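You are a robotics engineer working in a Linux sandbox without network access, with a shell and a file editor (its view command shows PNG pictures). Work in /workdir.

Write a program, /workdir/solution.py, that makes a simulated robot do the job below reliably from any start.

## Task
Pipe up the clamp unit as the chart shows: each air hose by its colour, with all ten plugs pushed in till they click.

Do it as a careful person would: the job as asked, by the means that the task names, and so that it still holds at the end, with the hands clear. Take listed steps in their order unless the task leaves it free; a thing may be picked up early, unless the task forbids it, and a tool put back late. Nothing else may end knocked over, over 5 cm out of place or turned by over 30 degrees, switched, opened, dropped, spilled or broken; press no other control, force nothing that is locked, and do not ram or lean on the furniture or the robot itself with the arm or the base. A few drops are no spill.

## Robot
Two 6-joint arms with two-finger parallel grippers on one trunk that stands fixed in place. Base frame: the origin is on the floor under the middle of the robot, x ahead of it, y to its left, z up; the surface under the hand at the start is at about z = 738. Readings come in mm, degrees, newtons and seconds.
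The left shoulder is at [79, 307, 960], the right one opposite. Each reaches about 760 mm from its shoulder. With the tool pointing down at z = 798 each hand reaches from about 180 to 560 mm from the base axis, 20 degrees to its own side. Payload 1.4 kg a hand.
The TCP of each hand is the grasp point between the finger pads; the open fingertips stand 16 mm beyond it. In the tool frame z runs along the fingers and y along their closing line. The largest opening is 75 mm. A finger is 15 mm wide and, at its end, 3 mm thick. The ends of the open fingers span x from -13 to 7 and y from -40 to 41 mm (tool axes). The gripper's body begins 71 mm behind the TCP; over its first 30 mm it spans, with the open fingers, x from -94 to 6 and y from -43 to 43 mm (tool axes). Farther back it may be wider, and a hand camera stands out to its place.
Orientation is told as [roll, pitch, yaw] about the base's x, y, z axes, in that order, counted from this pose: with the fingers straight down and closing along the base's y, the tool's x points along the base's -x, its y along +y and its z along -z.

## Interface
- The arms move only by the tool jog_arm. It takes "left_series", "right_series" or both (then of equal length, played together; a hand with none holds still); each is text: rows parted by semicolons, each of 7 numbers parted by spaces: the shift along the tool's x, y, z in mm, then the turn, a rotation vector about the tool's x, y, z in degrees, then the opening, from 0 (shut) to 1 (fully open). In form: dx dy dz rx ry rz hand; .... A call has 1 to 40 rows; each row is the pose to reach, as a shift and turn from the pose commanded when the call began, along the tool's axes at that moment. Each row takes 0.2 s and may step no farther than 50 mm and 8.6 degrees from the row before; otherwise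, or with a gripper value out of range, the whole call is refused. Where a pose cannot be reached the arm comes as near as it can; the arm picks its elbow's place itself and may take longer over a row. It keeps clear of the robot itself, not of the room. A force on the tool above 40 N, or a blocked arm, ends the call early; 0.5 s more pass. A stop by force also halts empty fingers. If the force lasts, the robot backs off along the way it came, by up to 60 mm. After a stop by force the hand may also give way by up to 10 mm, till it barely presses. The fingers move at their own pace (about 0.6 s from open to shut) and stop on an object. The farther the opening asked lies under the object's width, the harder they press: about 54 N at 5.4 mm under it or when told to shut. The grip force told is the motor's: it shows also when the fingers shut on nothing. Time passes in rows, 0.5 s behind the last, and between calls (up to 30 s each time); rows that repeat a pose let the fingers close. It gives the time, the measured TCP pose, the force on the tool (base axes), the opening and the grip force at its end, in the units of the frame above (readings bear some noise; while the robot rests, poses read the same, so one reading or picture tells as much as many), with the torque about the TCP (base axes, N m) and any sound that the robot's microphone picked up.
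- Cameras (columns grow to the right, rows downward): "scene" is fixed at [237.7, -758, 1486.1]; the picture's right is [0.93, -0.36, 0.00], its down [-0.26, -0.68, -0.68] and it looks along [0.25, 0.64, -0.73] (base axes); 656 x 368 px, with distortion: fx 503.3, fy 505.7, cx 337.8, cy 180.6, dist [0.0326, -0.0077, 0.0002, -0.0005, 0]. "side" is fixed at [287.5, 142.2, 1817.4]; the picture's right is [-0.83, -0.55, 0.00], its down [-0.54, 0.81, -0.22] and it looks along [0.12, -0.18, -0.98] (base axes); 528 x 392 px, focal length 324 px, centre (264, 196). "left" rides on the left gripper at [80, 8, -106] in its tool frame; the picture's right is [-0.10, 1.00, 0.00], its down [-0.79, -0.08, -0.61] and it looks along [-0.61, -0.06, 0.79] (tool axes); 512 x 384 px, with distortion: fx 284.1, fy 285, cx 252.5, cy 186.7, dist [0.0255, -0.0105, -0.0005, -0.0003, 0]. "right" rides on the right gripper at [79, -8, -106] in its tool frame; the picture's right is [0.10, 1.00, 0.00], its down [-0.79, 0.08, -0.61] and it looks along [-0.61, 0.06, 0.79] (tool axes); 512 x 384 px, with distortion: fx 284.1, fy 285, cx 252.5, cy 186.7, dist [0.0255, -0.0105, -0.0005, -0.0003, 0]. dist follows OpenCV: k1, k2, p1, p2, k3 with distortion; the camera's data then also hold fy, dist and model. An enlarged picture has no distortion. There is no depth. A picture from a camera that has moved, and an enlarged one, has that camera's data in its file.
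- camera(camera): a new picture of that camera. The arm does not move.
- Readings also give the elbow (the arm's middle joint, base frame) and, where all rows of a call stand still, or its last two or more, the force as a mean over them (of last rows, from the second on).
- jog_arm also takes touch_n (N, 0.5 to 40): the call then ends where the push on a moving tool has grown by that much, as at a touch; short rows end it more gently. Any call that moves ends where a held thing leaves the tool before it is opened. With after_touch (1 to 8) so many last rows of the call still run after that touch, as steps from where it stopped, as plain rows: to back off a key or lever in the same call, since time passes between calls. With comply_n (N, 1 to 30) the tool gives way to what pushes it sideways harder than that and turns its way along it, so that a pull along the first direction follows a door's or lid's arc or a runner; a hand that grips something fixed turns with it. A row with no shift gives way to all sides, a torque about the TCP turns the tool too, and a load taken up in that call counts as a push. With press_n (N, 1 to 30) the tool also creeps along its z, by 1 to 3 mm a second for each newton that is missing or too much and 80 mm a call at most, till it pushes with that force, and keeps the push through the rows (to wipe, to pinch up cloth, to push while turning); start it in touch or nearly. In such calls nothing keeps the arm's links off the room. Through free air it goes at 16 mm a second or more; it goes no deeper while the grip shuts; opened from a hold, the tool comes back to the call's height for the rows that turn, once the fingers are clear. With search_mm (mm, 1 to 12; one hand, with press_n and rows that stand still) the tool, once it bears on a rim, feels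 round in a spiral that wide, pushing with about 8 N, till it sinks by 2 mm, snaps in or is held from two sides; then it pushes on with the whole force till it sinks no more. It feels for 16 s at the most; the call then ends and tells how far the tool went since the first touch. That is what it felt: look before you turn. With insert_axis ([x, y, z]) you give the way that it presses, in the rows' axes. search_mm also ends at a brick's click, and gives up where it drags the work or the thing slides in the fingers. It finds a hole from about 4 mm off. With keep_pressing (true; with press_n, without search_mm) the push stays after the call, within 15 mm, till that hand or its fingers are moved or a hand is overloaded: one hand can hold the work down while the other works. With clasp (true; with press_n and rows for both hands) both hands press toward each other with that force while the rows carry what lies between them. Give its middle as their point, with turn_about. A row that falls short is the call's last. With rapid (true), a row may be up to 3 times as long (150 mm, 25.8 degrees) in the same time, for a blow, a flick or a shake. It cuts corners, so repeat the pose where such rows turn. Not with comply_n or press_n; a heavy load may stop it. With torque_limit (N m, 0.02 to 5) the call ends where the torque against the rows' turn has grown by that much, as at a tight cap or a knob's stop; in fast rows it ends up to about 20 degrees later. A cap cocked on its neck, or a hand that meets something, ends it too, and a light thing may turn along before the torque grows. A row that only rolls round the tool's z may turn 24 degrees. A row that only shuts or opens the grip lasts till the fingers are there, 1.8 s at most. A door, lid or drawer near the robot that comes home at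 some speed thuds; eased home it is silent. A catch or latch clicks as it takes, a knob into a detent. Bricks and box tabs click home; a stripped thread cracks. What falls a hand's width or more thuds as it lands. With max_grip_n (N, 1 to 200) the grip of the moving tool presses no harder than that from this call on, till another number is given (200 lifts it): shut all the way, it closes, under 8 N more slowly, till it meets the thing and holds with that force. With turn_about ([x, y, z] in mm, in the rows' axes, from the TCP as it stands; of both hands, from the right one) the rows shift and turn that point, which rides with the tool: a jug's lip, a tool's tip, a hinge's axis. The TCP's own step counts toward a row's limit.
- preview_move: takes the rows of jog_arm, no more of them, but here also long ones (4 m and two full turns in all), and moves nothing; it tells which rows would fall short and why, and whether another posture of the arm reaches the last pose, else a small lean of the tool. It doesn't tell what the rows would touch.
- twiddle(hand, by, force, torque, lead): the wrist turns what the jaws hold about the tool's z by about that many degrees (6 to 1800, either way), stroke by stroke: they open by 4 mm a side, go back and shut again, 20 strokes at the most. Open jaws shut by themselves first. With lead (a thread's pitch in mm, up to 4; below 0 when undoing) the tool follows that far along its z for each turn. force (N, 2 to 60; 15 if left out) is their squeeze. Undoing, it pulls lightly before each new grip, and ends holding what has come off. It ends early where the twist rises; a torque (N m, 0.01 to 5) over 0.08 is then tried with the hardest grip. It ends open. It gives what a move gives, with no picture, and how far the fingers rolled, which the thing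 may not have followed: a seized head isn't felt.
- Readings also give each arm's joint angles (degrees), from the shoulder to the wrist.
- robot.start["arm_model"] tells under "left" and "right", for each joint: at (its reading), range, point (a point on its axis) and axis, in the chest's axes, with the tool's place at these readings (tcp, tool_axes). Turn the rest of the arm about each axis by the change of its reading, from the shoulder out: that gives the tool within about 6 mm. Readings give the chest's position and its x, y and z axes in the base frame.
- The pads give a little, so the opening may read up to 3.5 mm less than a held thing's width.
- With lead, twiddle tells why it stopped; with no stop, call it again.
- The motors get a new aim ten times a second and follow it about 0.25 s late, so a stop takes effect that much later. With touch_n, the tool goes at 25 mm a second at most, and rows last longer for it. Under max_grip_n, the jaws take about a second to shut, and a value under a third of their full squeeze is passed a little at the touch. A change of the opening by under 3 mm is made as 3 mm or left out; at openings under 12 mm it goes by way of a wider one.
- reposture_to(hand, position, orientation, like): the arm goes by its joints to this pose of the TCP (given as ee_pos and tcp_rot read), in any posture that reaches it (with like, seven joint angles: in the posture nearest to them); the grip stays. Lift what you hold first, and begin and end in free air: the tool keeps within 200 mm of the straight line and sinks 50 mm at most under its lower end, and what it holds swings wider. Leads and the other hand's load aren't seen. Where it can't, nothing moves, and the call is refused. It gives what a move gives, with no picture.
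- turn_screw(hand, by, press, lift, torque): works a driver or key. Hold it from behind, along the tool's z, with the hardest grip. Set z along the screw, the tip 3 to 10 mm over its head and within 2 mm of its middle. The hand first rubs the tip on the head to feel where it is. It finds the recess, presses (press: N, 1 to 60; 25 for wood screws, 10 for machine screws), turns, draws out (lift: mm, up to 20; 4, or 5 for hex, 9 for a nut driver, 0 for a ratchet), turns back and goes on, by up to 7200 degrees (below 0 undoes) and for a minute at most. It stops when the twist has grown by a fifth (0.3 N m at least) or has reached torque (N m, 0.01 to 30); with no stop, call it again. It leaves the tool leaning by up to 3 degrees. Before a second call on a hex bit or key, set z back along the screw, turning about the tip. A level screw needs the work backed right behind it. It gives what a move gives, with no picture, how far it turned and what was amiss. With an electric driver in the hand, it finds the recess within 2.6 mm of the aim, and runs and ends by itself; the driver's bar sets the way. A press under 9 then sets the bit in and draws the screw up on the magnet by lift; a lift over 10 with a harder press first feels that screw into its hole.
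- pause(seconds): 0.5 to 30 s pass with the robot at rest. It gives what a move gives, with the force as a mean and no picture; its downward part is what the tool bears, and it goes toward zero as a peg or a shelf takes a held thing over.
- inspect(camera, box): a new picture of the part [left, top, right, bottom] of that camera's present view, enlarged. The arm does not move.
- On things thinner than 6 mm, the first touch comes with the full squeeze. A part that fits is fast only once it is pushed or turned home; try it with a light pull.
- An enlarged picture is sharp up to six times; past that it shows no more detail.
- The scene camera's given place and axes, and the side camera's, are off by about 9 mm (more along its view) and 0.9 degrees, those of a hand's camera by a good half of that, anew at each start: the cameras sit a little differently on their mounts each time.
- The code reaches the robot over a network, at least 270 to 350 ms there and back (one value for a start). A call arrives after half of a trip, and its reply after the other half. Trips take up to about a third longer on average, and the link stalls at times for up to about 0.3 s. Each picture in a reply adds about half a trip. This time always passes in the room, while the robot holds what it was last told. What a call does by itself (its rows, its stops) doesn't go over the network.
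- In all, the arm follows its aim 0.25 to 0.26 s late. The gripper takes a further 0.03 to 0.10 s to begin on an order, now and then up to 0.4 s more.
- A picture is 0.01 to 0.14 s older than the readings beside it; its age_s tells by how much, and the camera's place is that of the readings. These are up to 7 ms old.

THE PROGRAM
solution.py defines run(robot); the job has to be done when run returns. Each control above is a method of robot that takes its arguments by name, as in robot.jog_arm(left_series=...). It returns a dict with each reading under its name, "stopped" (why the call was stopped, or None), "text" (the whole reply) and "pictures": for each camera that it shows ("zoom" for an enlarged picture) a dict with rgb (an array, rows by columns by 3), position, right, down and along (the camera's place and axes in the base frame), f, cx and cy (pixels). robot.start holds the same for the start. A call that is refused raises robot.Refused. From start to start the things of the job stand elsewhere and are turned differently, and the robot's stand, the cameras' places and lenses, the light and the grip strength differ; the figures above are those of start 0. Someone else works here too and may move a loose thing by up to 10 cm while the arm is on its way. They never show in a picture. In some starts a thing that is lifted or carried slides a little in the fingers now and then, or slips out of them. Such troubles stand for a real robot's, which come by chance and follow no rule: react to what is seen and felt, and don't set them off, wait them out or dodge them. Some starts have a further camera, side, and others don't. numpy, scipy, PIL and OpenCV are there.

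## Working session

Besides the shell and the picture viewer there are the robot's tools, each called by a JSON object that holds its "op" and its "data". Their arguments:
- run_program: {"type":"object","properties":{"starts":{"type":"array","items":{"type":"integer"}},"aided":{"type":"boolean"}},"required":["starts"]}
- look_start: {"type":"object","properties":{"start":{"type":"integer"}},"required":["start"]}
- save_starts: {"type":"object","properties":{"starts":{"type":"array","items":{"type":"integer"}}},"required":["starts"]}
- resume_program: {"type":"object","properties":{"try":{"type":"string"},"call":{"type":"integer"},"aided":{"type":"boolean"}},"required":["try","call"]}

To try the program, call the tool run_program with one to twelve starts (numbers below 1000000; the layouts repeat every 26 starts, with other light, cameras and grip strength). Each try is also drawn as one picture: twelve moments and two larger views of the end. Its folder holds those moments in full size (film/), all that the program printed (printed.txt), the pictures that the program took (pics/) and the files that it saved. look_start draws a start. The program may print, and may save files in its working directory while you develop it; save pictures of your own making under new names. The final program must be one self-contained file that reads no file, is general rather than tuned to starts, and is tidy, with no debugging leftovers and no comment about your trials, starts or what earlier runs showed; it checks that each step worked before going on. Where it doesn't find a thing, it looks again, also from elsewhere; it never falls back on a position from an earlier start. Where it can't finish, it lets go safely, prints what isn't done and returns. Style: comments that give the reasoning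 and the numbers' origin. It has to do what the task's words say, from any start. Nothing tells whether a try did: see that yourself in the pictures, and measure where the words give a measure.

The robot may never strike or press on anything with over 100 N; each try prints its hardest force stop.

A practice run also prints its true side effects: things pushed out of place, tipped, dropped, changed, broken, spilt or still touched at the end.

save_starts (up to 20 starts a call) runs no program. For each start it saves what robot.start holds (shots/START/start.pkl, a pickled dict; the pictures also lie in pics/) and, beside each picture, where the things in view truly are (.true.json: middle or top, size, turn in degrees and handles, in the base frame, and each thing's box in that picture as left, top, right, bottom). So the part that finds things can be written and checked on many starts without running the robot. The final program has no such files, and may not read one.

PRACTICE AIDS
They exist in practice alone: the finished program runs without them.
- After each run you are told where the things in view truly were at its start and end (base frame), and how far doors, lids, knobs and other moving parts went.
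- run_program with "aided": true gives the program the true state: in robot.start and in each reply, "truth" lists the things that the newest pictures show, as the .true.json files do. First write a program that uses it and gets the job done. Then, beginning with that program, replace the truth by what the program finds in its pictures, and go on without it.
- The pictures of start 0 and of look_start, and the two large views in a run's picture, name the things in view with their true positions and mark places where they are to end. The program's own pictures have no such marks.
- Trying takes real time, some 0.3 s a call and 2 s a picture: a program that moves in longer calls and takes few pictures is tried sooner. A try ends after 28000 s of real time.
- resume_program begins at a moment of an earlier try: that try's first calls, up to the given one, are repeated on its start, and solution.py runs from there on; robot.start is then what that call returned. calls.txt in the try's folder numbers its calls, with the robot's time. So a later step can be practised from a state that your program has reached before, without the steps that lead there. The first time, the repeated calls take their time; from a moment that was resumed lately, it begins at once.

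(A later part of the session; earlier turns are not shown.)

```bash
cd /workdir; cat src/a_head.py src/f_world.py
```

```text
"""Pipe up the clamp unit: five air hoses, ten push-in plugs.

Each arm first calibrates its joints and its hand camera against the labels and
port holes of the unit. All further work is done in the unit's own frame. A plug
is taken from the side, so that the hand camera sees its nipple in profile; it is
measured in the fingers, set into its port by eye and pushed until it snaps in.

Lengths are in mm, angles in degrees and forces in N, unless a comment says otherwise.
"""
import collections
import contextlib
import copy
import functools
import itertools

import cv2
import numpy as np
from scipy.linalg import block_diag
from scipy.optimize import least_squares
from scipy.spatial.transform import Rotation

# ---------------------------------------------------------------------------
# The unit. Its frame has the origin on the table under port P, x away from the
# robot, y to the left and z up. The sizes were measured by photogrammetry.
# ---------------------------------------------------------------------------
PORTS = {"1": (0, 92), "2": (0, 46), "P": (0, 0), "3": (0, -46), "4": (0, -92),
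         "CLAMP A": (75, 235), "CLAMP B": (75, 135), "OUT": (87, 35),
         "FEED A": (75, -135), "FEED B": (75, -235)}
PORT_TOP, BLOCK_TOP, PLATE_TOP = 38.3, 25.1, 4.1
KNOB = (82, -36, 35.6)

# What the chart says, the port of the back row first.
CHART = {"black": ("OUT", "P"), "red": ("CLAMP B", "2"), "blue": ("CLAMP A", "1"),
         "yellow": ("FEED A", "3"), "green": ("FEED B", "4")}

# White labels: centre, then half the size along x and y.
LABELS = ([((-27, y, BLOCK_TOP), (8.5, 8)) for y in (92, 46, 0, -46, -92)]
          + [((52.5, y, BLOCK_TOP), (8.5, 8)) for y in (235, 135, -135, -235)]
          + [((64.5, 35, BLOCK_TOP), (8.5, 15))]
          + [((17, y, PLATE_TOP), (10, 35)) for y in (195, -195)])
HOLE_RADIUS = 4.3

UP = np.array([0.0, 0.0, 1.0])


def port_top(name):
    return np.array([*PORTS[name], PORT_TOP])


# ---------------------------------------------------------------------------
# Small geometry. Everything takes stacks of vectors or matrices as well.
# ---------------------------------------------------------------------------
def norm(v):
    return np.linalg.norm(v, axis=-1)


def unit(v):
    v = np.asarray(v, float)
    return v / np.maximum(norm(v), 1e-9)[..., None]


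def apply(R, v):
    return np.einsum("...ij,...j->...i", R, v)


def turn(vector):
    """Rotation matrix of a rotation vector in degrees."""
    vector = np.asarray(vector, float)
    flat = Rotation.from_rotvec(vector.reshape(-1, 3), degrees=True).as_matrix()
    return flat.reshape(vector.shape + (3,))


def turn_vector(R):
    return Rotation.from_matrix(R).as_rotvec(degrees=True)


def about(axis, angle):
    """Rotation matrix about the coordinate axis 0, 1 or 2; the angle is in radians."""
    c, s = np.cos(angle), np.sin(angle)
    i, j = (axis + 1) % 3, (axis + 2) % 3
    R = np.zeros(np.shape(angle) + (3, 3))
    R[..., axis, axis] = 1
    R[..., i, i], R[..., i, j], R[..., j, i], R[..., j, j] = c, -s, s, c
    return R


def angle_between(a, b):
    return np.degrees(np.arccos(np.clip(np.sum(unit(a) * unit(b), -1), -1, 1)))


def bearing(directions, reference):
    """The angle from the reference to each direction as seen from above, between -180 and 180."""
    return np.degrees(np.arctan2(np.cross(reference, directions)[..., 2], (reference * directions)[..., :2].sum(-1)))


def grid(*axes):
    """All combinations of the given values, one flat array for each axis."""
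    return [a.ravel().astype(float) for a in np.meshgrid(*axes, indexing="ij")]


# ---------------------------------------------------------------------------
# What stands in the way, and paths round it.
# ---------------------------------------------------------------------------
# Boxes in the unit's frame, as lowest and highest corner.
FIXTURES = np.array([
    [[-95, -405, -300], [700, 1500, 0]],            # the tables
    [[-50, -295, 0], [118, 295, PLATE_TOP]],
    [[-40, -146, 0], [20, 146, BLOCK_TOP]],         # manifold and its coils
    [[54, -58, 0], [108, 58, BLOCK_TOP]],           # regulator
    [[42, 118, 0], [95, 280, BLOCK_TOP]],           # clamp cylinder
    [[42, -280, 0], [95, -118, BLOCK_TOP]],         # feed cylinder
    [[-900, -1200, -300], [700, -590, 110]],        # the lathe to the right: bed
    [[300, -1200, -300], [900, -490, 420]],         # and headstock
    [[55, 475, 0], [300, 900, 55]],                 # parts on the table to the left
    [[300, 560, 0], [700, 1100, 300]],              # and their chart
], float)
CHART_FOOT, CHART_NORMAL, CHART_HALF_WIDTH, CHART_HEIGHT = 345.0, unit([-0.83, 0, 0.56]), 225.0, 265.0
# The robot's own deck and trunk, in the base frame.
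OWN_BODY = np.array([[[-300, -427, 792], [150, 427, 851]], [[-300, -100, 792], [-15, 100, 1600]]], float)
BODY_GAP = 14.0                                     # the robot refuses to come nearer to itself


def hand_balls(opening):
    """Balls (x, y, z, radius) that fill the hand, in the tool frame; carved from pictures of it.

    A finger is a triangular plate, whose long back edge runs beside the hose of a held plug."""
    balls = [(-44, 0, -115, 30), (-74, 0, -104, 17), (-82, 0, -80, 12), (-6, 0, -80, 12),
             (5, 0, -123, 8), (25, 0, -123, 8), (45, 0, -123, 8), (63, 0, -123, 8)]     # with the camera's stalk
    for side in (-1, 1):
        balls += [(x, side * (opening / 2 + r - 1.5), z, r) for x, z, r in (
            (-3, -30, 10), (2, -5, 6.5), (4, 13, 3), (-3.5, 13, 3), (-12.5, 6, 3.5), (-22, -2.5, 5),
            (-32, -13, 6.5), (-43, -24.5, 8), (-56, -36.5, 10), (-71, -49, 11.5), (-83, -60, 13))]
        balls += [(x, side * 31, z, 12) for x, z in ((-6, -62), (-44, -62), (-6, -82), (-82, -80))]
    return np.array(balls, float)


def box_distance(points, boxes):
    outside = np.maximum(boxes[..., 0, :] - points, points - boxes[..., 1, :])
    return norm(np.maximum(outside, 0)) + np.minimum(outside.max(-1), 0)


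def ball_distance(points, balls):
    """From each point to the nearest of the balls."""
    if len(balls) == 0:
        return np.full(points.shape[:-1], 1e3)
    flat, centres = points.reshape(-1, 3).astype(np.float32), balls[:, :3].astype(np.float32)
    squares = (flat ** 2).sum(1)[:, None] - 2 * flat @ centres.T + (centres ** 2).sum(1)
    return (np.sqrt(np.maximum(squares, 0)) - balls[:, 3].astype(np.float32)).min(1).reshape(points.shape[:-1])


def as_balls(points, radius):
    points = np.reshape(points, (-1, 3))
    return np.c_[points, np.full(len(points), radius)]


def arm_balls(arm, q, opening):
    """Centres (base frame) and radii of balls that fill the arm from the elbow on."""
    p, R, points, axes = forward(arm.sign, q)
    elbow, wrist, knuckle = (points[..., i, :] for i in (2, 3, 4))
    camera = arm.model.camera_place - 13 * arm.model.camera_axes[:, 2]
    hand = np.vstack([hand_balls(opening), [*camera, 17]])
    links = [(knuckle, 36), (knuckle - 58 * arm.sign * axes[..., 4, :], 40), (wrist, 48), (elbow, 55)]
    links += [(wrist + k * (elbow - wrist), 45) for k in (0.25, 0.5, 0.75)]
    centres = np.concatenate([p[..., None, :] + hand[:, :3] @ np.swapaxes(R, -1, -2),
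                              np.stack([centre for centre, _ in links], -2)], -2)
    return centres, np.r_[hand[:, 3], [radius for _, radius in links]]


def self_clearance(arm, q, opening=30.0):
    """How far a commanded posture is from those that the robot refuses, in mm; 3 mm count as a degree."""
    centres, radii = arm_balls(arm, q, opening)
    post = np.hypot(centres[..., 0] - BASE_AXIS[0], abs(centres[..., 1]) + BASE_AXIS[1]) - 45
    post = np.maximum(post, centres[..., 2] - 1010)
    body = (np.minimum(box_distance(centres[..., None, :], OWN_BODY).min(-1), post) - radii).min(-1) - BODY_GAP
    return np.minimum(body, 3 * np.minimum(q - JOINT_LOW, JOINT_HIGH - q).min(-1))


def fixture_distance(points):
    chart = np.maximum((points - [CHART_FOOT, 0, 0]) @ CHART_NORMAL,
                       np.maximum(abs(points[..., 1]) - CHART_HALF_WIDTH, points[..., 2] - CHART_HEIGHT))
    boxes = box_distance(points.astype(np.float32)[..., None, :], FIXTURES.astype(np.float32)).min(-1)
    return np.minimum(boxes, chart)


class Obstacles:
    """The surroundings of one arm. Hard things must be kept clear of; soft ones (hoses) should be."""

    def __init__(self, arm, other, hard, arches, strangers, own, anchor, setbacks):
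        self.arm, self.setbacks = arm, setbacks
        self.anchor = anchor                        # the port in which the hose in hand already sits, or None
        centres, radii = arm_balls(other, other.q, FULL_OPENING)
        upper_arm = np.linspace(*forward(other.sign, other.q)[2][1:3], 4)
        self.hard = np.vstack([as_balls([port_top(name) - 9 * UP for name in PORTS], 11),
                               as_balls(KNOB - 14 * UP, 18),
                               np.c_[arm.model.to_unit(centres), radii + 30][radii > 8],
                               as_balls(arm.model.to_unit(np.vstack([upper_arm, centres[radii < 5]])), 60), *hard])
        self.arches = as_balls(arches, HOSE_RADIUS)                     # finished hoses, in which the hand could catch
        self.strangers = np.vstack([np.zeros((0, 4)), *strangers])      # the hoses other than the one in hand
        self.soft = np.vstack([self.strangers, *own])

    def without_own(self):
        """The same, once the hose in hand has been lifted away."""
        then = copy.copy(self)
        then.soft = self.strangers
        return then

    def balls(self, q, opening, load=None):
        """Centres and radii of the arm's balls in each posture. load holds further ones in the tool frame."""
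        model = self.arm.model
        centres, radii = arm_balls(self.arm, q + model.joint_error(q), opening)
        if load is None:
            return model.to_unit(centres), radii
        p, R = model.tool(q)
        carried = p[..., None, :] + load[:, :3] @ np.swapaxes(R, -1, -2)
        return np.concatenate([model.to_unit(centres), carried], -2), np.r_[radii, load[:, 3]]

    def ball_gaps(self, centres, radii):
        """From each ball to the hard things, to the soft ones and to the arches."""
        hard = np.minimum(fixture_distance(centres), ball_distance(centres, self.hard))
        return np.array([hard, ball_distance(centres, self.soft), ball_distance(centres, self.arches)]) - radii

    def gaps(self, q, opening, load=None):
        return self.ball_gaps(*self.balls(q, opening, load)).min(-1)

    def unease(self, q, opening):
        """A cost for working in each posture: from tight room, a hidden plug and joints near their stops."""
        cost = np.full(len(q), np.inf)
        valid = in_range(q, 2.5)
        q = q[valid]
        centres, radii = self.balls(q, opening, as_balls(np.linspace(self.arm.model.camera_place, 0, 9)[1:-1], 0))
        gaps, solid = self.ball_gaps(centres, radii), radii > 0
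        hard, soft, arches = gaps[..., solid]
        in_sight = gaps[..., ~solid].min((0, 2))
        firmness = np.interp((centres[..., 2] - radii)[:, solid], (20, 80), (15, 3))    # a hose in the air gives way
        bulk = np.interp(radii[solid], (5, 12), (0.1, 1))               # the fingertips are steered by eye
        own = self_clearance(self.arm, q, opening)
        cost[valid] = ((np.maximum(0, 10 - hard) ** 2 @ bulk) / 8 + 1e3 * np.maximum(0, -hard.min(1))
                       + np.clip(3 - soft, 0, 20).sum(1) + (firmness * np.clip(-soft, 0, 30)).max(1)
                       + np.minimum(0, arches.min(1)) ** 2 + 3 * np.clip(7 - in_sight, 0, 12)
                       + (np.maximum(0, 12 - np.minimum(q - JOINT_LOW, JOINT_HIGH - q)) ** 2).sum(1) / 5
                       + np.maximum(0, 25 - own) ** 2 / 20 + 1e3 * np.maximum(0, 5 - own))
        return cost

    def nearly(self, p, R, extra_cost=None):
        """An easy posture in free air that comes near this pose."""
        noise = np.random.default_rng(0).normal(size=(1200, 6)) * np.linspace(0, 3, 1200)[:, None]
        places, axes = p + 30 * noise[:, :3], turn(10 * noise[:, 3:]) @ R
        q = self.arm.model.joints(places, axes)
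        cost = self.unease(q, OPENING) + 5 * norm(noise) ** 2
        if extra_cost is not None:
            cost += extra_cost(places, axes)
        if cost.min() > IMPOSSIBLE:
            raise Trouble("no room for the %s arm to lift the hose" % self.arm.side)
        return q[cost.argmin()]

    def bad_luck(self, places, sides):
        """A cost for coming at places from these sides, if that has gone wrong before."""
        return sum((norm(where - places) < 25) * (20 + 40 * np.exp(-(angle_between(sides, side) / 20) ** 2))
                   for arm, where, side in self.setbacks if arm is self.arm)

    def step_out(self, opening):
        """A posture 40 mm on, on the straight way that best leads the hand out from among the hoses, and that way."""
        rng = np.random.default_rng(len(self.setbacks))
        p, R = self.arm.pose()
        ways, turns = unit(rng.normal(size=(400, 3)) + UP), rng.normal(size=(400, 3)) / 12
        lengths = np.array([8, 16, 28, 40, 55, 70, 90])[:, None, None]
        q = self.arm.model.joints(p + lengths * ways, turn(lengths * turns) @ R)
        cost = self.unease(q.reshape(-1, 6), opening).reshape(len(lengths), -1)
        cost = (cost[:4].sum(0) + np.minimum(cost[4:], 300).sum(0) / 2 + 60 * norm(turns) - 30 * ways[:, 2]
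                + 8 * self.bad_luck(p, ways))
        return (q[3, cost.argmin()], ways[cost.argmin()]) if np.isfinite(cost.min()) else (None, None)

    def path(self, start, goal, opening, load=None, extra_cost=None):
        """Joint waypoints from start to goal, the straight way bent at two places as needed."""
        arm, rng = self.arm, np.random.default_rng(len(self.setbacks))
        p, R = arm.model.tool(np.linspace(start, goal, 4))
        blend = np.stack([np.interp(1.5 - 1.5 * np.cos(np.linspace(0, np.pi, 34)), range(4), row) for row in np.eye(4)], 1)

        def judge(bends):
            corners = np.concatenate([np.broadcast_to(start, (len(bends), 1, 6)), bends,
                                      np.broadcast_to(goal, (len(bends), 1, 6))], 1)
            q = blend @ corners
            hard, soft, arches = self.gaps(q, opening, load)
            own = self_clearance(arm, q, opening)
            places, axes = arm.model.tool(q)
            steps = norm(np.diff(places, axis=1)) + 1.5 * abs(np.diff(q, axis=1)).max(-1)
            # Friction takes the hand up to 20 mm off its path, so that much room is wanted.
            crowding = (np.maximum(0, 28 - hard) ** 2 / 25 + np.maximum(0, 22 - soft) ** 2 / 60
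                        + np.maximum(0, 12 - arches) ** 2 / 5 + np.maximum(0, 18 - own) ** 2 / 20)
            if extra_cost is not None:
                crowding = crowding + extra_cost(places, axes)
            cost = (steps * (1 + (crowding[:, 1:] + crowding[:, :-1]) / 2)).sum(1)
            breach = sum(np.maximum(0, min(least, gap[0, [0, -1]].min() - leeway) - gap.min(1))
                         for gap, least, leeway in ((hard, 8, 1), (arches, -2, 4), (own, 4, 1)))
            return cost + 1e4 * (breach > 0) + 1e3 * breach, breach, cost / steps.sum(1).clip(1)

        straight = np.linspace(start, goal, 4)[1:3]
        _, breach, excess = judge(straight[None])
        if breach[0] == 0 and excess[0] < 1.2:
            return [goal]
        seeds = [straight] + [arm.model.joints(p[pair] + lift * UP, R[pair])
                              for lift in (0, 40, 90, 150) for pair in ([1, 2], [0, 3], [0, 2], [1, 3])]
        bends = np.array([seed for seed in seeds if np.isfinite(seed).all()])
        for scatter in (14, 10, 7, 5, 3):
            best = bends[np.argsort(judge(bends)[0])[:5]]
            noise = rng.normal(size=(9, *best.shape)) * 0.6 + rng.normal(size=(9, len(best), 1, 6)) * 0.8
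            bends = np.concatenate([best, *(best + scatter * noise * [0.6, 0.7, 0.9, 1.3, 1.3, 1.3])])
        cost, breach, _ = judge(bends)
        if breach[cost.argmin()] > 0:
            raise Trouble("no free way for the %s arm" % arm.side)
        return [*bends[cost.argmin()], goal]


def in_range(q, margin):
    return np.all((q > JOINT_LOW + margin) & (q < JOINT_HIGH - margin), -1)


def viewpoints(obstacles, target, distances):
    """Free postures with the target in the part of the picture above the fingers, and their sight lines."""
    model = obstacles.arm.model
    roll, pitch, yaw, distance = grid(range(-45, 46, 15), range(-60, 46, 15), range(-180, 180, 20), distances)
    R = Rotation.from_euler("xyz", np.c_[roll, pitch, yaw], degrees=True).as_matrix() @ TOOL_DOWN
    sight = R @ model.camera_axes @ unit([0, -0.35, 1])
    q = model.joints(target - distance[:, None] * sight - R @ model.camera_place, R)
    keep = in_range(q, 5) & (sight[:, 2] < -0.3)
    q, sight = q[keep], sight[keep]
    hard, soft, _ = obstacles.gaps(q, 10.0)
    keep = (hard > 30) & (soft > 15) & (self_clearance(obstacles.arm, q) > 14)
    return q[keep], sight[keep]


def count_marks(arm, q):
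    """How many of the unit's marks the hand camera would see well from each posture."""
    marks = np.array([centre for centre, _ in LABELS] + [port_top(name) for name in PORTS])
    p, R = arm.model.camera(q)
    sight = unit(marks - p[:, None])
    local = sight @ R
    right, down = np.moveaxis(local[..., :2] / np.maximum(local[..., 2:], 0.01), -1, 0)
    clear_of_hand = down < np.minimum(0.3, 1.3 * abs(right) - 0.25)
    return np.sum((abs(right) < 0.78) & (down > -0.55) & clear_of_hand & (sight[..., 2] < -0.55), 1)


def hose_curve(a, b):
    """Points along the hose between two plugs: a Bezier curve of the hose's length."""
    t = np.linspace(0, 1, 41)[:, None]
    handle = np.linspace(10, 300, 30)[:, None, None]
    curves = (a.at(HOSE_END) * (1 + 2 * t) * (1 - t) ** 2 + b.at(HOSE_END) * (3 - 2 * t) * t ** 2
              + 3 * handle * t * (1 - t) * (a.axis * (1 - t) + b.axis * t))
    curves[..., 2] = np.maximum(curves[..., 2], HOSE_RADIUS)
    return curves[abs(norm(np.diff(curves, axis=1)).sum(1) - HOSE_LENGTH).argmin()]


def trace_hose(view, colour, curve):
    """Shift the points of a guessed curve sideways onto the smoothest line of the hose's colour."""
    offsets = np.arange(-60, 61, 2.0)
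    points = curve[:, None] + offsets[:, None] * unit(np.cross(UP, np.gradient(curve, axis=0)))[:, None]
    pixels = view.project(points)
    gain = lookup(blur(tint(view, colour), 1), pixels) * view.shows(pixels) - abs(offsets) / 600
    bends = (offsets[:, None] - offsets) ** 2 / 80
    total, links = -offsets ** 2 / 20, []
    for row in gain[1:]:
        links.append((total - bends).argmax(1))
        total = (total - bends).max(1) + row
    chosen = [(total - offsets ** 2 / 20).argmax()]
    for link in links[::-1]:
        chosen.append(link[chosen[-1]])
    return points[np.arange(len(curve)), chosen[::-1]]


def lies_under(view, colour, hose, other):
    """Whether a hose loses its colour where the other crosses it. Each is given by its two plugs and its curve."""
    def middle_line(a, b, curve, start):
        corners = np.vstack([a.at(np.linspace(start, HOSE_END, 6)), curve, b.at(np.linspace(HOSE_END, start, 6))])
        return view.project(np.linspace(corners[:-1], corners[1:], 8).reshape(-1, 3))

    line, across = middle_line(*hose, BODY + 3), middle_line(*other, TIP)
    crossing = line[norm(line[:, None] - across).min(1) < 2 * view.f / norm(hose[0].p - view.p)]
    return len(crossing) > 0 and np.percentile(lookup(tint(view, colour), crossing), 30) < 0.5


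def plug_balls(plug):
    return np.c_[plug.at(np.array([-21, -6, 1, 8, 20])), [4, 9, 9, 9, 5]]


def port_of(plug):
    """The port in which this plug stands, home or not, or None."""
    return next((port for port in CHART[plug.colour]
                 if plug.axis[2] > 0.9 and norm(plug.at(TIP + 4) - port_top(port)) < 13), None)


def seated_plug(colour, port):
    return Plug(colour, port_top(port) - COLLAR * UP, np.eye(3), 1.0)
```

```bash
cd /workdir; cat src/g_plan.py
```

```text
# ---------------------------------------------------------------------------
# Ways to take a plug and to set it into a port.
# ---------------------------------------------------------------------------
SLANTS = (50, 54, 58, 62)       # between fingers and plug; at 58 the camera sees the plug square on
SKEWS = (0, 14, -14, 28, -28)   # with more, the hexagon would wedge between the pads by its corners
OPENING = 32.0                  # 7 mm to spare on each side of a plug
IMPOSSIBLE = 900.0              # a cost
GRIP_POINT = np.array([-3.0, 0, 11.5])              # where a plug's axis passes between the pads
FINGER_CORNERS = np.array([[-6, 0, 16.3], [7, 0, 16.3]])
GRIP_HEIGHT = 2.5               # on the plug; it keeps the fingertips 3.5 mm off the port when the plug is home
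SPAN = 332.0                    # from plug to plug of a lying hose
LANDING = 225.0                 # from a port to where the free end of its hose rests firmly

# Slants and grip heights that serve to shift a hose, though not to set its plug in. A plug holds
# the first bit of its hose off the table, and a slanting hand sees the plug from farther along.
HOSE_PINCHES = ((90, 35), (105, 35), (75, 35), (120, 35), (60, 47), (52, 58))
PLUG_PINCHES = ((90, 4), (105, 4), (75, 4), (64, 4))
BACK_PINCHES = ((-90, 4), (-108, 4), (-72, 4))      # with the hose on the camera's side


def ideal_hold(colour, slant, height=GRIP_HEIGHT):
    """A plug in the tool frame: across the fingers' ends, its nipple on the camera's side."""
    angle = np.radians(slant)
    axis = np.array([-np.sin(angle), 0, -np.cos(angle)])
    return Plug(colour, GRIP_POINT - height * axis, frame_round(axis, -UP))


def tool_for(held, p, axis, towards):
    """The tool pose that puts the held plug at p with this axis, the hand lying in the given direction."""
    R = frame_round(axis, towards) @ frame_round(held.axis, -UP).T
    return p - R @ held.p, R


def heading(degrees):
    return apply(about(2, np.radians(degrees)), [1.0, 0, 0])


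SIDES = heading(np.arange(0, 360, 4.0))


def from_above(axes, roll):
    """Directions square to these axes, rolled about them out of the highest."""
    return apply(turn(np.c_[roll] * axes), frame_round(axes, UP)[..., 0])


def way_out(R):
    """The direction in which open fingers leave a plug: back and up, but not sideways."""
    return unit(UP - R[..., 2, 1:2] * R[..., 1] - R[..., 2])


def lies_flat(plug):
    return abs(plug.axis[2]) < 0.15 and plug.p[2] < FLAT_RADIUS + 3


def grip_height(hold):
    return (GRIP_POINT - hold.p) @ hold.axis


def skew_cost(skew, axes):
    """Fingers that come askew turn the plug as they shut; a raised one then slips by up to 8 degrees of slant."""
    return (skew / 6) ** 2 + 2 * abs(skew) * (axes[..., 2] > 0.2)


def berth(hold):
    """How far round the plug the hand has to keep from the way that a begun hose takes to its other port.

    Nearer, the hose bends into the slot between the fingers and is drawn taut over the hand's body.
    Their back edges have a slant of 47 degrees; each degree more lets the hose clear them by three more."""
    return np.interp(angle_between(hold.axis, -UP), (50, 62), (88, 52))


def winding(obstacles, hold, now, then):
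    """A cost for going from one pose to another, each given by the plug's place and axis and the hand's side.

    A hand that crosses the way of a begun hose winds it round itself. Nor can it go round by the side
    that faces away from the shoulder: the wrist does not roll so far."""
    if not obstacles.anchor:
        return 0
    anchor = port_top(obstacles.anchor)
    middle = hold.axis[0] * (anchor - obstacles.arm.model.shoulder())
    hand, later = (bearing(apply(turn(unit(np.cross(axes, UP)) * angle_between(axes, UP)[..., None]), sides), middle)
                   for _, axes, sides in (now, then))
    angle = (hand - bearing(anchor - now[0], middle)) % 360 + later - hand - bearing(anchor - then[0], anchor - now[0])
    short = berth(hold) - np.minimum(angle, 360 - angle)
    return 1.5 * np.maximum(0, short) ** 2 + np.maximum(0, short + 25) ** 2 / 25


def onward(obstacles, hold, costs, port, places, axes, sides):
    """The cost of going on from each of these grasps. With a port to go to, costs holds one for each of the SIDES."""
    if port is None:
        return costs
    now = [each[..., None, :] for each in (places, axes, sides)]
    return (costs + winding(obstacles, hold, now, (port_top(port), UP, SIDES))).min(-1)


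class Reach:
    """The open hand set round each of many plugs, or round one from many sides. A skew adds to the arm's reach."""

    def __init__(self, obstacles, hold, places, axes, sides, skew):
        radius = CORNER_RADIUS if grip_height(hold) < NECK else HOSE_RADIUS
        self.opening = OPENING + 1.5 * (radius - CORNER_RADIUS) + 0.4 * abs(skew)
        R = tool_for(hold, places, apply(turn(skew * sides), axes), sides)[1]
        spots = places + grip_height(hold) * axes
        p = spots - R @ GRIP_POINT
        # A hand that leans sideways meets the table with its lower finger. That finger then
        # comes up to 4 mm nearer to the plug; beyond this the hand has to stop short.
        corners = np.vstack([FINGER_CORNERS + [0, side * (self.opening / 2 + 2.5), 0] for side in (-1, 1)])
        sunk, lean = np.maximum(0, 0.7 - p[:, 2] - (R[:, 2] @ corners.T).min(1)), R[:, 2, 1]
        aside = np.clip(sunk * lean / (lean ** 2 + 0.01), -4, 4)
        self.short = (sunk - aside * lean) / np.maximum(sides[:, 2], 0.1)
        p += aside[:, None] * R[..., 1] + self.short[:, None] * sides
        p[self.short > 3.5] = np.nan
        self.spots, self.grounded = apply(np.swapaxes(R, 1, 2), spots - p), sunk > 0
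        self.q, self.above = (obstacles.arm.model.joints(p + back * way_out(R), R) for back in (0, 40))
        self.cost = obstacles.unease(self.q, self.opening) + skew_cost(skew, axes) + aside ** 2 / 2 + 10 * self.short ** 2
        good = self.cost < IMPOSSIBLE
        between = np.array([(x, y, z) for x, z in ((4, 14), (-5, 14), (-16, 6), (-30, -6))
                            for y in np.linspace(-0.5, 0.5, 8) * self.opening])
        caught = ball_distance(p[good, None] + between @ np.swapaxes(R[good], 1, 2), obstacles.strangers)
        self.cost[good] += 0.5 * obstacles.unease(self.above[good], self.opening) + 30 * np.clip(2 - caught.min(1), 0, 6)
        self.cost[~good] = np.inf


class Grasp:
    """The best way for one arm to take a loose plug, in one of the given holds, each with its own cost."""

    def __init__(self, obstacles, plug, holds, port=None, near=None):
        self.arm, self.plug, self.holds, self.port, self.cost = obstacles.arm, plug, holds, port, np.inf
        self.colour, self.place = plug.colour, np.r_[plug.p[:2], FLAT_RADIUS] if lies_flat(plug) else plug.p
        self.axis = axis = unit(plug.axis * [1, 1, 0]) if lies_flat(plug) else plug.axis
        roll = np.arange(0, 360, 5.0)
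        sides = heading(roll) @ frame_round(axis, plug.R[:, 0]).T
        side_costs = (obstacles.bad_luck(self.place, sides) + 10 * (1 - sides[:, 2])
                      + 3 * np.sin(np.radians(6 * roll)) ** 2)          # the pads meet flats or corners squarely
        holds = [(hold, side_costs + onward(obstacles, hold, costs, port, self.place, axis, sides))
                 for hold, costs in holds]
        for skew, (hold, costs) in itertools.product(SKEWS, holds):
            if costs.min() + skew_cost(skew, axis) > min(self.cost, IMPOSSIBLE):
                continue
            reach = Reach(obstacles, hold, self.place, axis, sides, skew)
            cost = reach.cost + costs
            if near is not None:
                cost += 0.3 * np.nan_to_num(abs(reach.q - near).max(1))
            k = cost.argmin()
            if cost[k] < self.cost:
                self.cost, self.side, self.hold, self.opening = cost[k], sides[k], hold, reach.opening
                self.q, self.above, self.spot, self.grounded = reach.q[k], reach.above[k], reach.spots[k], reach.grounded[k]


def lanes(obstacles):
    """Places and axes for a plug whose hose is laid down afresh, with a cost for lying near other hoses."""
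    if obstacles.anchor:                            # beyond 50 degrees the plug would come down on a cylinder
        foot, outward = port_top(obstacles.anchor) * [1, 1, 0], heading(np.arange(-50, 51, 5.0))
        places, axes = foot + LANDING * outward + 22 * UP, unit(UP - outward)
        far = places
        line = np.concatenate([np.linspace(places + TIP * axes, places - TIP * axes, 4, axis=1),
                               np.linspace(30 * outward, 130 * outward, 20, axis=1) + foot + 160 * UP], 1)
    else:
        x, y, angle, end = grid(range(140, 320, 12), range(-310, 430, 24), range(-30, 31, 10), (-90, 90))
        places, axes = np.c_[x, y, np.full(len(x), FLAT_RADIUS)], heading(angle + end)
        far = places + SPAN * axes
        line = np.linspace(places + TIP * axes, far - TIP * axes, 26, axis=1)
    keep = np.all(abs(far[:, :2] - [228, 55]) < [92, 366], 1)   # between unit and chart, 40 mm from the table's edge
    crowded = (np.clip(22 - ball_distance(line[keep], obstacles.strangers), 0, 22) ** 2).sum(1) / 40
    return places[keep], axes[keep], crowded


def rolls_for(axes, most):
    """How far the hand may be rolled about plugs with these axes. A raised one can be held from the side."""
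    most = 120 if axes[0, 2] > 0.1 else most
    return np.linspace(-most, most, 2 * int(np.ceil(most / 15)) + 1)


def ease_of_taking(obstacles, holds, port, places, axes, costs):
    """Adds to each lane's cost that of taking the plug from there. Lanes that cannot be among the best are left out."""
    hold, hold_costs = min(holds[2:], key=lambda each: each[1].min())
    lane, roll = grid(range(len(costs)), rolls_for(axes, 10))
    totals, lane = np.full(len(costs), np.inf), lane.astype(int)
    places, axes = places[lane], axes[lane]
    sides = from_above(axes, roll)
    costs = (costs[lane] + onward(obstacles, hold, hold_costs, port, places, axes, sides)
             + obstacles.bad_luck(places, sides))
    for skew in SKEWS:
        rows = costs + skew_cost(skew, axes[0]) < np.minimum(totals[lane], min(totals.min() + 60, IMPOSSIBLE))
        if rows.any():
            reach = Reach(obstacles, hold, places[rows], axes[rows], sides[rows], skew)
            # The plug will lie some 10 mm off, so the elbow should keep some reach in store.
            stretch = np.maximum(0, 55 - np.nan_to_num(reach.q[:, 2])) ** 2 / 20
            np.minimum.at(totals, lane[rows], costs[rows] + reach.cost + stretch)
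    return totals


def laying(obstacles, grasp, hold, places, axes, costs):
    """Cost and posture of the best way to lay a plug, which this grasp has taken, at one of these places."""
    options = []
    for roll in rolls_for(axes, 42):
        sides = from_above(axes, roll)
        q = obstacles.arm.model.joints(*tool_for(hold, places + (4 + min(abs(roll), 40) / 8) * UP, axes, sides))
        cost = (costs + obstacles.without_own().unease(q, OPENING) / 2 + obstacles.bad_luck(places, sides)
                + winding(obstacles, hold, (grasp.place, grasp.axis, grasp.side), (places, axes, sides))
                + min(abs(roll), 40) / 5 + np.nan_to_num(abs(q - grasp.q)[:, 5]) / 20)
        options.append((cost.min(), q[cost.argmin()]))
    return min(options, key=lambda option: option[0])


class Shift:
    """The best way for one arm to take a hose at this plug by one of the pinches, and to lay it in one of the lanes."""

    def __init__(self, obstacles, plug, pinches, targets):
        holds = [(ideal_hold(plug.colour, slant, height), abs(abs(slant) - 90) / 3 + max(0, height - 35))
                 for slant, height in pinches]
        self.arm, self.colour, self.targets = obstacles.arm, plug.colour, targets
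        self.grasp = Grasp(obstacles, plug, holds)
        self.cost = self.grasp.cost
        if self.cost < IMPOSSIBLE:
            self.cost += laying(obstacles, self.grasp, self.grasp.hold, *targets)[0]


class Rake:
    """The best way for one arm to draw a far hose nearer, with its shut fingertips set down behind it."""

    def __init__(self, obstacles, colour, curve, other_curves):
        self.arm, self.colour, self.cost = obstacles.arm, colour, np.inf
        for k in range(2, len(curve) - 2, 3):
            across = unit(np.cross(UP, curve[k + 2] - curve[k - 2]))
            way = unit(-np.sign(across[0]) * across - [1, 0, 0])
            start = curve[k] * [1, 1, 0] - 16 * way
            length = min((start[0] - 165) / -way[0], 220)               # nearer, the ports would be in the hand's way
            if length < 40 or curve[k, 2] > 25:
                continue
            steps = np.arange(0, length, 4)
            met = steps[ball_distance(start + np.outer(steps, way), as_balls(other_curves, 0)) < 12]
            if len(met) and met[0] > 70:                                # stop short of the next hose if that helps
                length, met = met[0] - 25, []
            stroke = start + np.outer(np.linspace(0, length, 8), way)
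            q = self.postures(obstacles, np.vstack([start + 35 * UP + 10 * way, stroke, stroke[-1] + 45 * UP]))
            if q is None:
                continue
            cost = (obstacles.unease(q, 0.0).mean() / 2 + (k - len(curve) // 2) ** 2 / 8 + 150 * (len(met) > 0)
                    + 1500 / length + obstacles.bad_luck(start, way))
            if cost < self.cost:
                self.cost, self.place, self.side, self.q = cost, start, way, q

    def postures(self, obstacles, places):
        """For each place of the fingertips the steepest hand that reaches it, its flat side towards the hose."""
        model = self.arm.model
        out = unit((places - model.shoulder()) * [1, 1, 0])[:, None]
        pitch = np.radians(np.arange(0, 58, 0.25))[:, None]
        options = []
        for flip in (1, -1):
            R = frame_round(np.sin(pitch) * out - np.cos(pitch) * UP, flip * np.cross(UP, out))
            q = model.joints(places[:, None] + 4.4 * UP - 13 * R[..., 2], R)
            merit = np.where(in_range(q, 4), np.minimum(q[..., 2], 45) - 10 * pitch[:, 0], -np.inf)
            if np.isfinite(merit.max(1)).all():
                options.append(q[np.arange(len(q)), merit.argmax(1)])
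        return min(options, key=lambda q: obstacles.unease(q, 0.0).sum(), default=None)


class Restart:
    """Giving up a begun hose whose free end is not to be had: its plug will be pulled out and set in afresh."""

    def __init__(self, colour):
        self.colour, self.cost = colour, 0


def push_lead(arm, q, point, force):
    """How far the command has to lead the joints for this point of the tool to push with this force."""
    return levers(arm.sign, q, point) @ (arm.model.axes @ force) / 1000 / STIFFNESS


def bear_down(arm, q, held, force, askance=0.0):
    """The lead that pushes the held plug down, and by the share askance away from the robot.

    The command then lies far beyond the hand, and the robot has to accept that pose, too: so its room is told."""
    lead = push_lead(arm, q, held.at(COLLAR), force * (askance * arm.model.axes[0] - UP))
    lead += arm.lead(np.clip(lead, -1, 1))
    return lead, np.min([self_clearance(arm, q + share * lead, 17.0) for share in (0.4, 0.7, 1)], 0)


def overreach(arm, q, command):
    """Over 1 where the robot, after half a second, takes the arm for blocked: at 195 mm or 27 degrees of lead."""
    shift = forward(arm.sign, command)[0] - forward(arm.sign, q)[0]
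    return np.maximum(norm(shift) / 195, abs(command - q).max(-1) / 27)


def setting(obstacles, held, port):
    """The cost of setting this plug into the port with the hand on each of the SIDES."""
    arm = obstacles.arm
    p, R = tool_for(held, seated_plug(held.colour, port).p, UP, SIDES)
    q = arm.model.joints(p, R)
    cost = obstacles.unease(q, OPENING) + 0.3 * obstacles.unease(arm.model.joints(p + 40 * UP, R), OPENING)
    valid = cost < IMPOSSIBLE
    q = q[valid]
    lead, room = bear_down(arm, q, held, 28)        # a plug takes up to 25 N
    cost[valid] += (300 * np.maximum(0, 4 - bear_down(arm, q, held, 28, 0.15)[1]) + 2 * np.maximum(0, 10 - room)
                    + 100 * np.maximum(0, overreach(arm, q, q + lead) - 1) ** 2)
    return np.where(cost < IMPOSSIBLE, cost + obstacles.bad_luck(port_top(port), SIDES), np.inf)


def hanging_end(axes):
    """From a held plug with this axis to the tip of the one that hangs from it, as a weighted elastic rod bends."""
    return 110 * unit(axes * [1, 1, 0]) - (200 + 1.07 * angle_between(axes, UP))[..., None] * UP


def lifting(held, places, axes):
    """A cost for tool poses that take the weight off the hose's free end."""
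    return np.maximum(0, 100 + (places + axes @ held.p + hanging_end(axes @ held.axis))[..., 2]) ** 2 / 300


def leaning(obstacles, held, spot, outward, later):
    """A posture, not far from the later one, in which the hose leans outward and would hang down to about this spot."""
    rng = np.random.default_rng(0)
    tilt, way, roll, spread = rng.uniform((15, 0, -105, 0), (90, 360, 105, 60), (40000, 4)).T
    axes, miss = turn(tilt[:, None] * heading(way + 90)) @ UP, spread[:, None] * rng.normal(size=(len(way), 3))
    q = obstacles.arm.model.joints(*tool_for(held, spot + miss - hanging_end(axes), axes, from_above(axes, roll)))
    cost = ((angle_between(heading(way), outward) / 12) ** 2 + norm(miss) / 2 + 0.3 * abs(q - later).max(1)
            + np.maximum(0, min(0, 130 - spot[0]) - miss[:, 0]) + np.maximum(0, 40 - tilt))
    best = np.argsort(np.where(in_range(q, 5), cost, np.inf))[:1500]
    cost = np.nan_to_num(cost[best]) + obstacles.unease(q[best], OPENING)
    return q[best[cost.argmin()]] if cost.min() < IMPOSSIBLE else later
```

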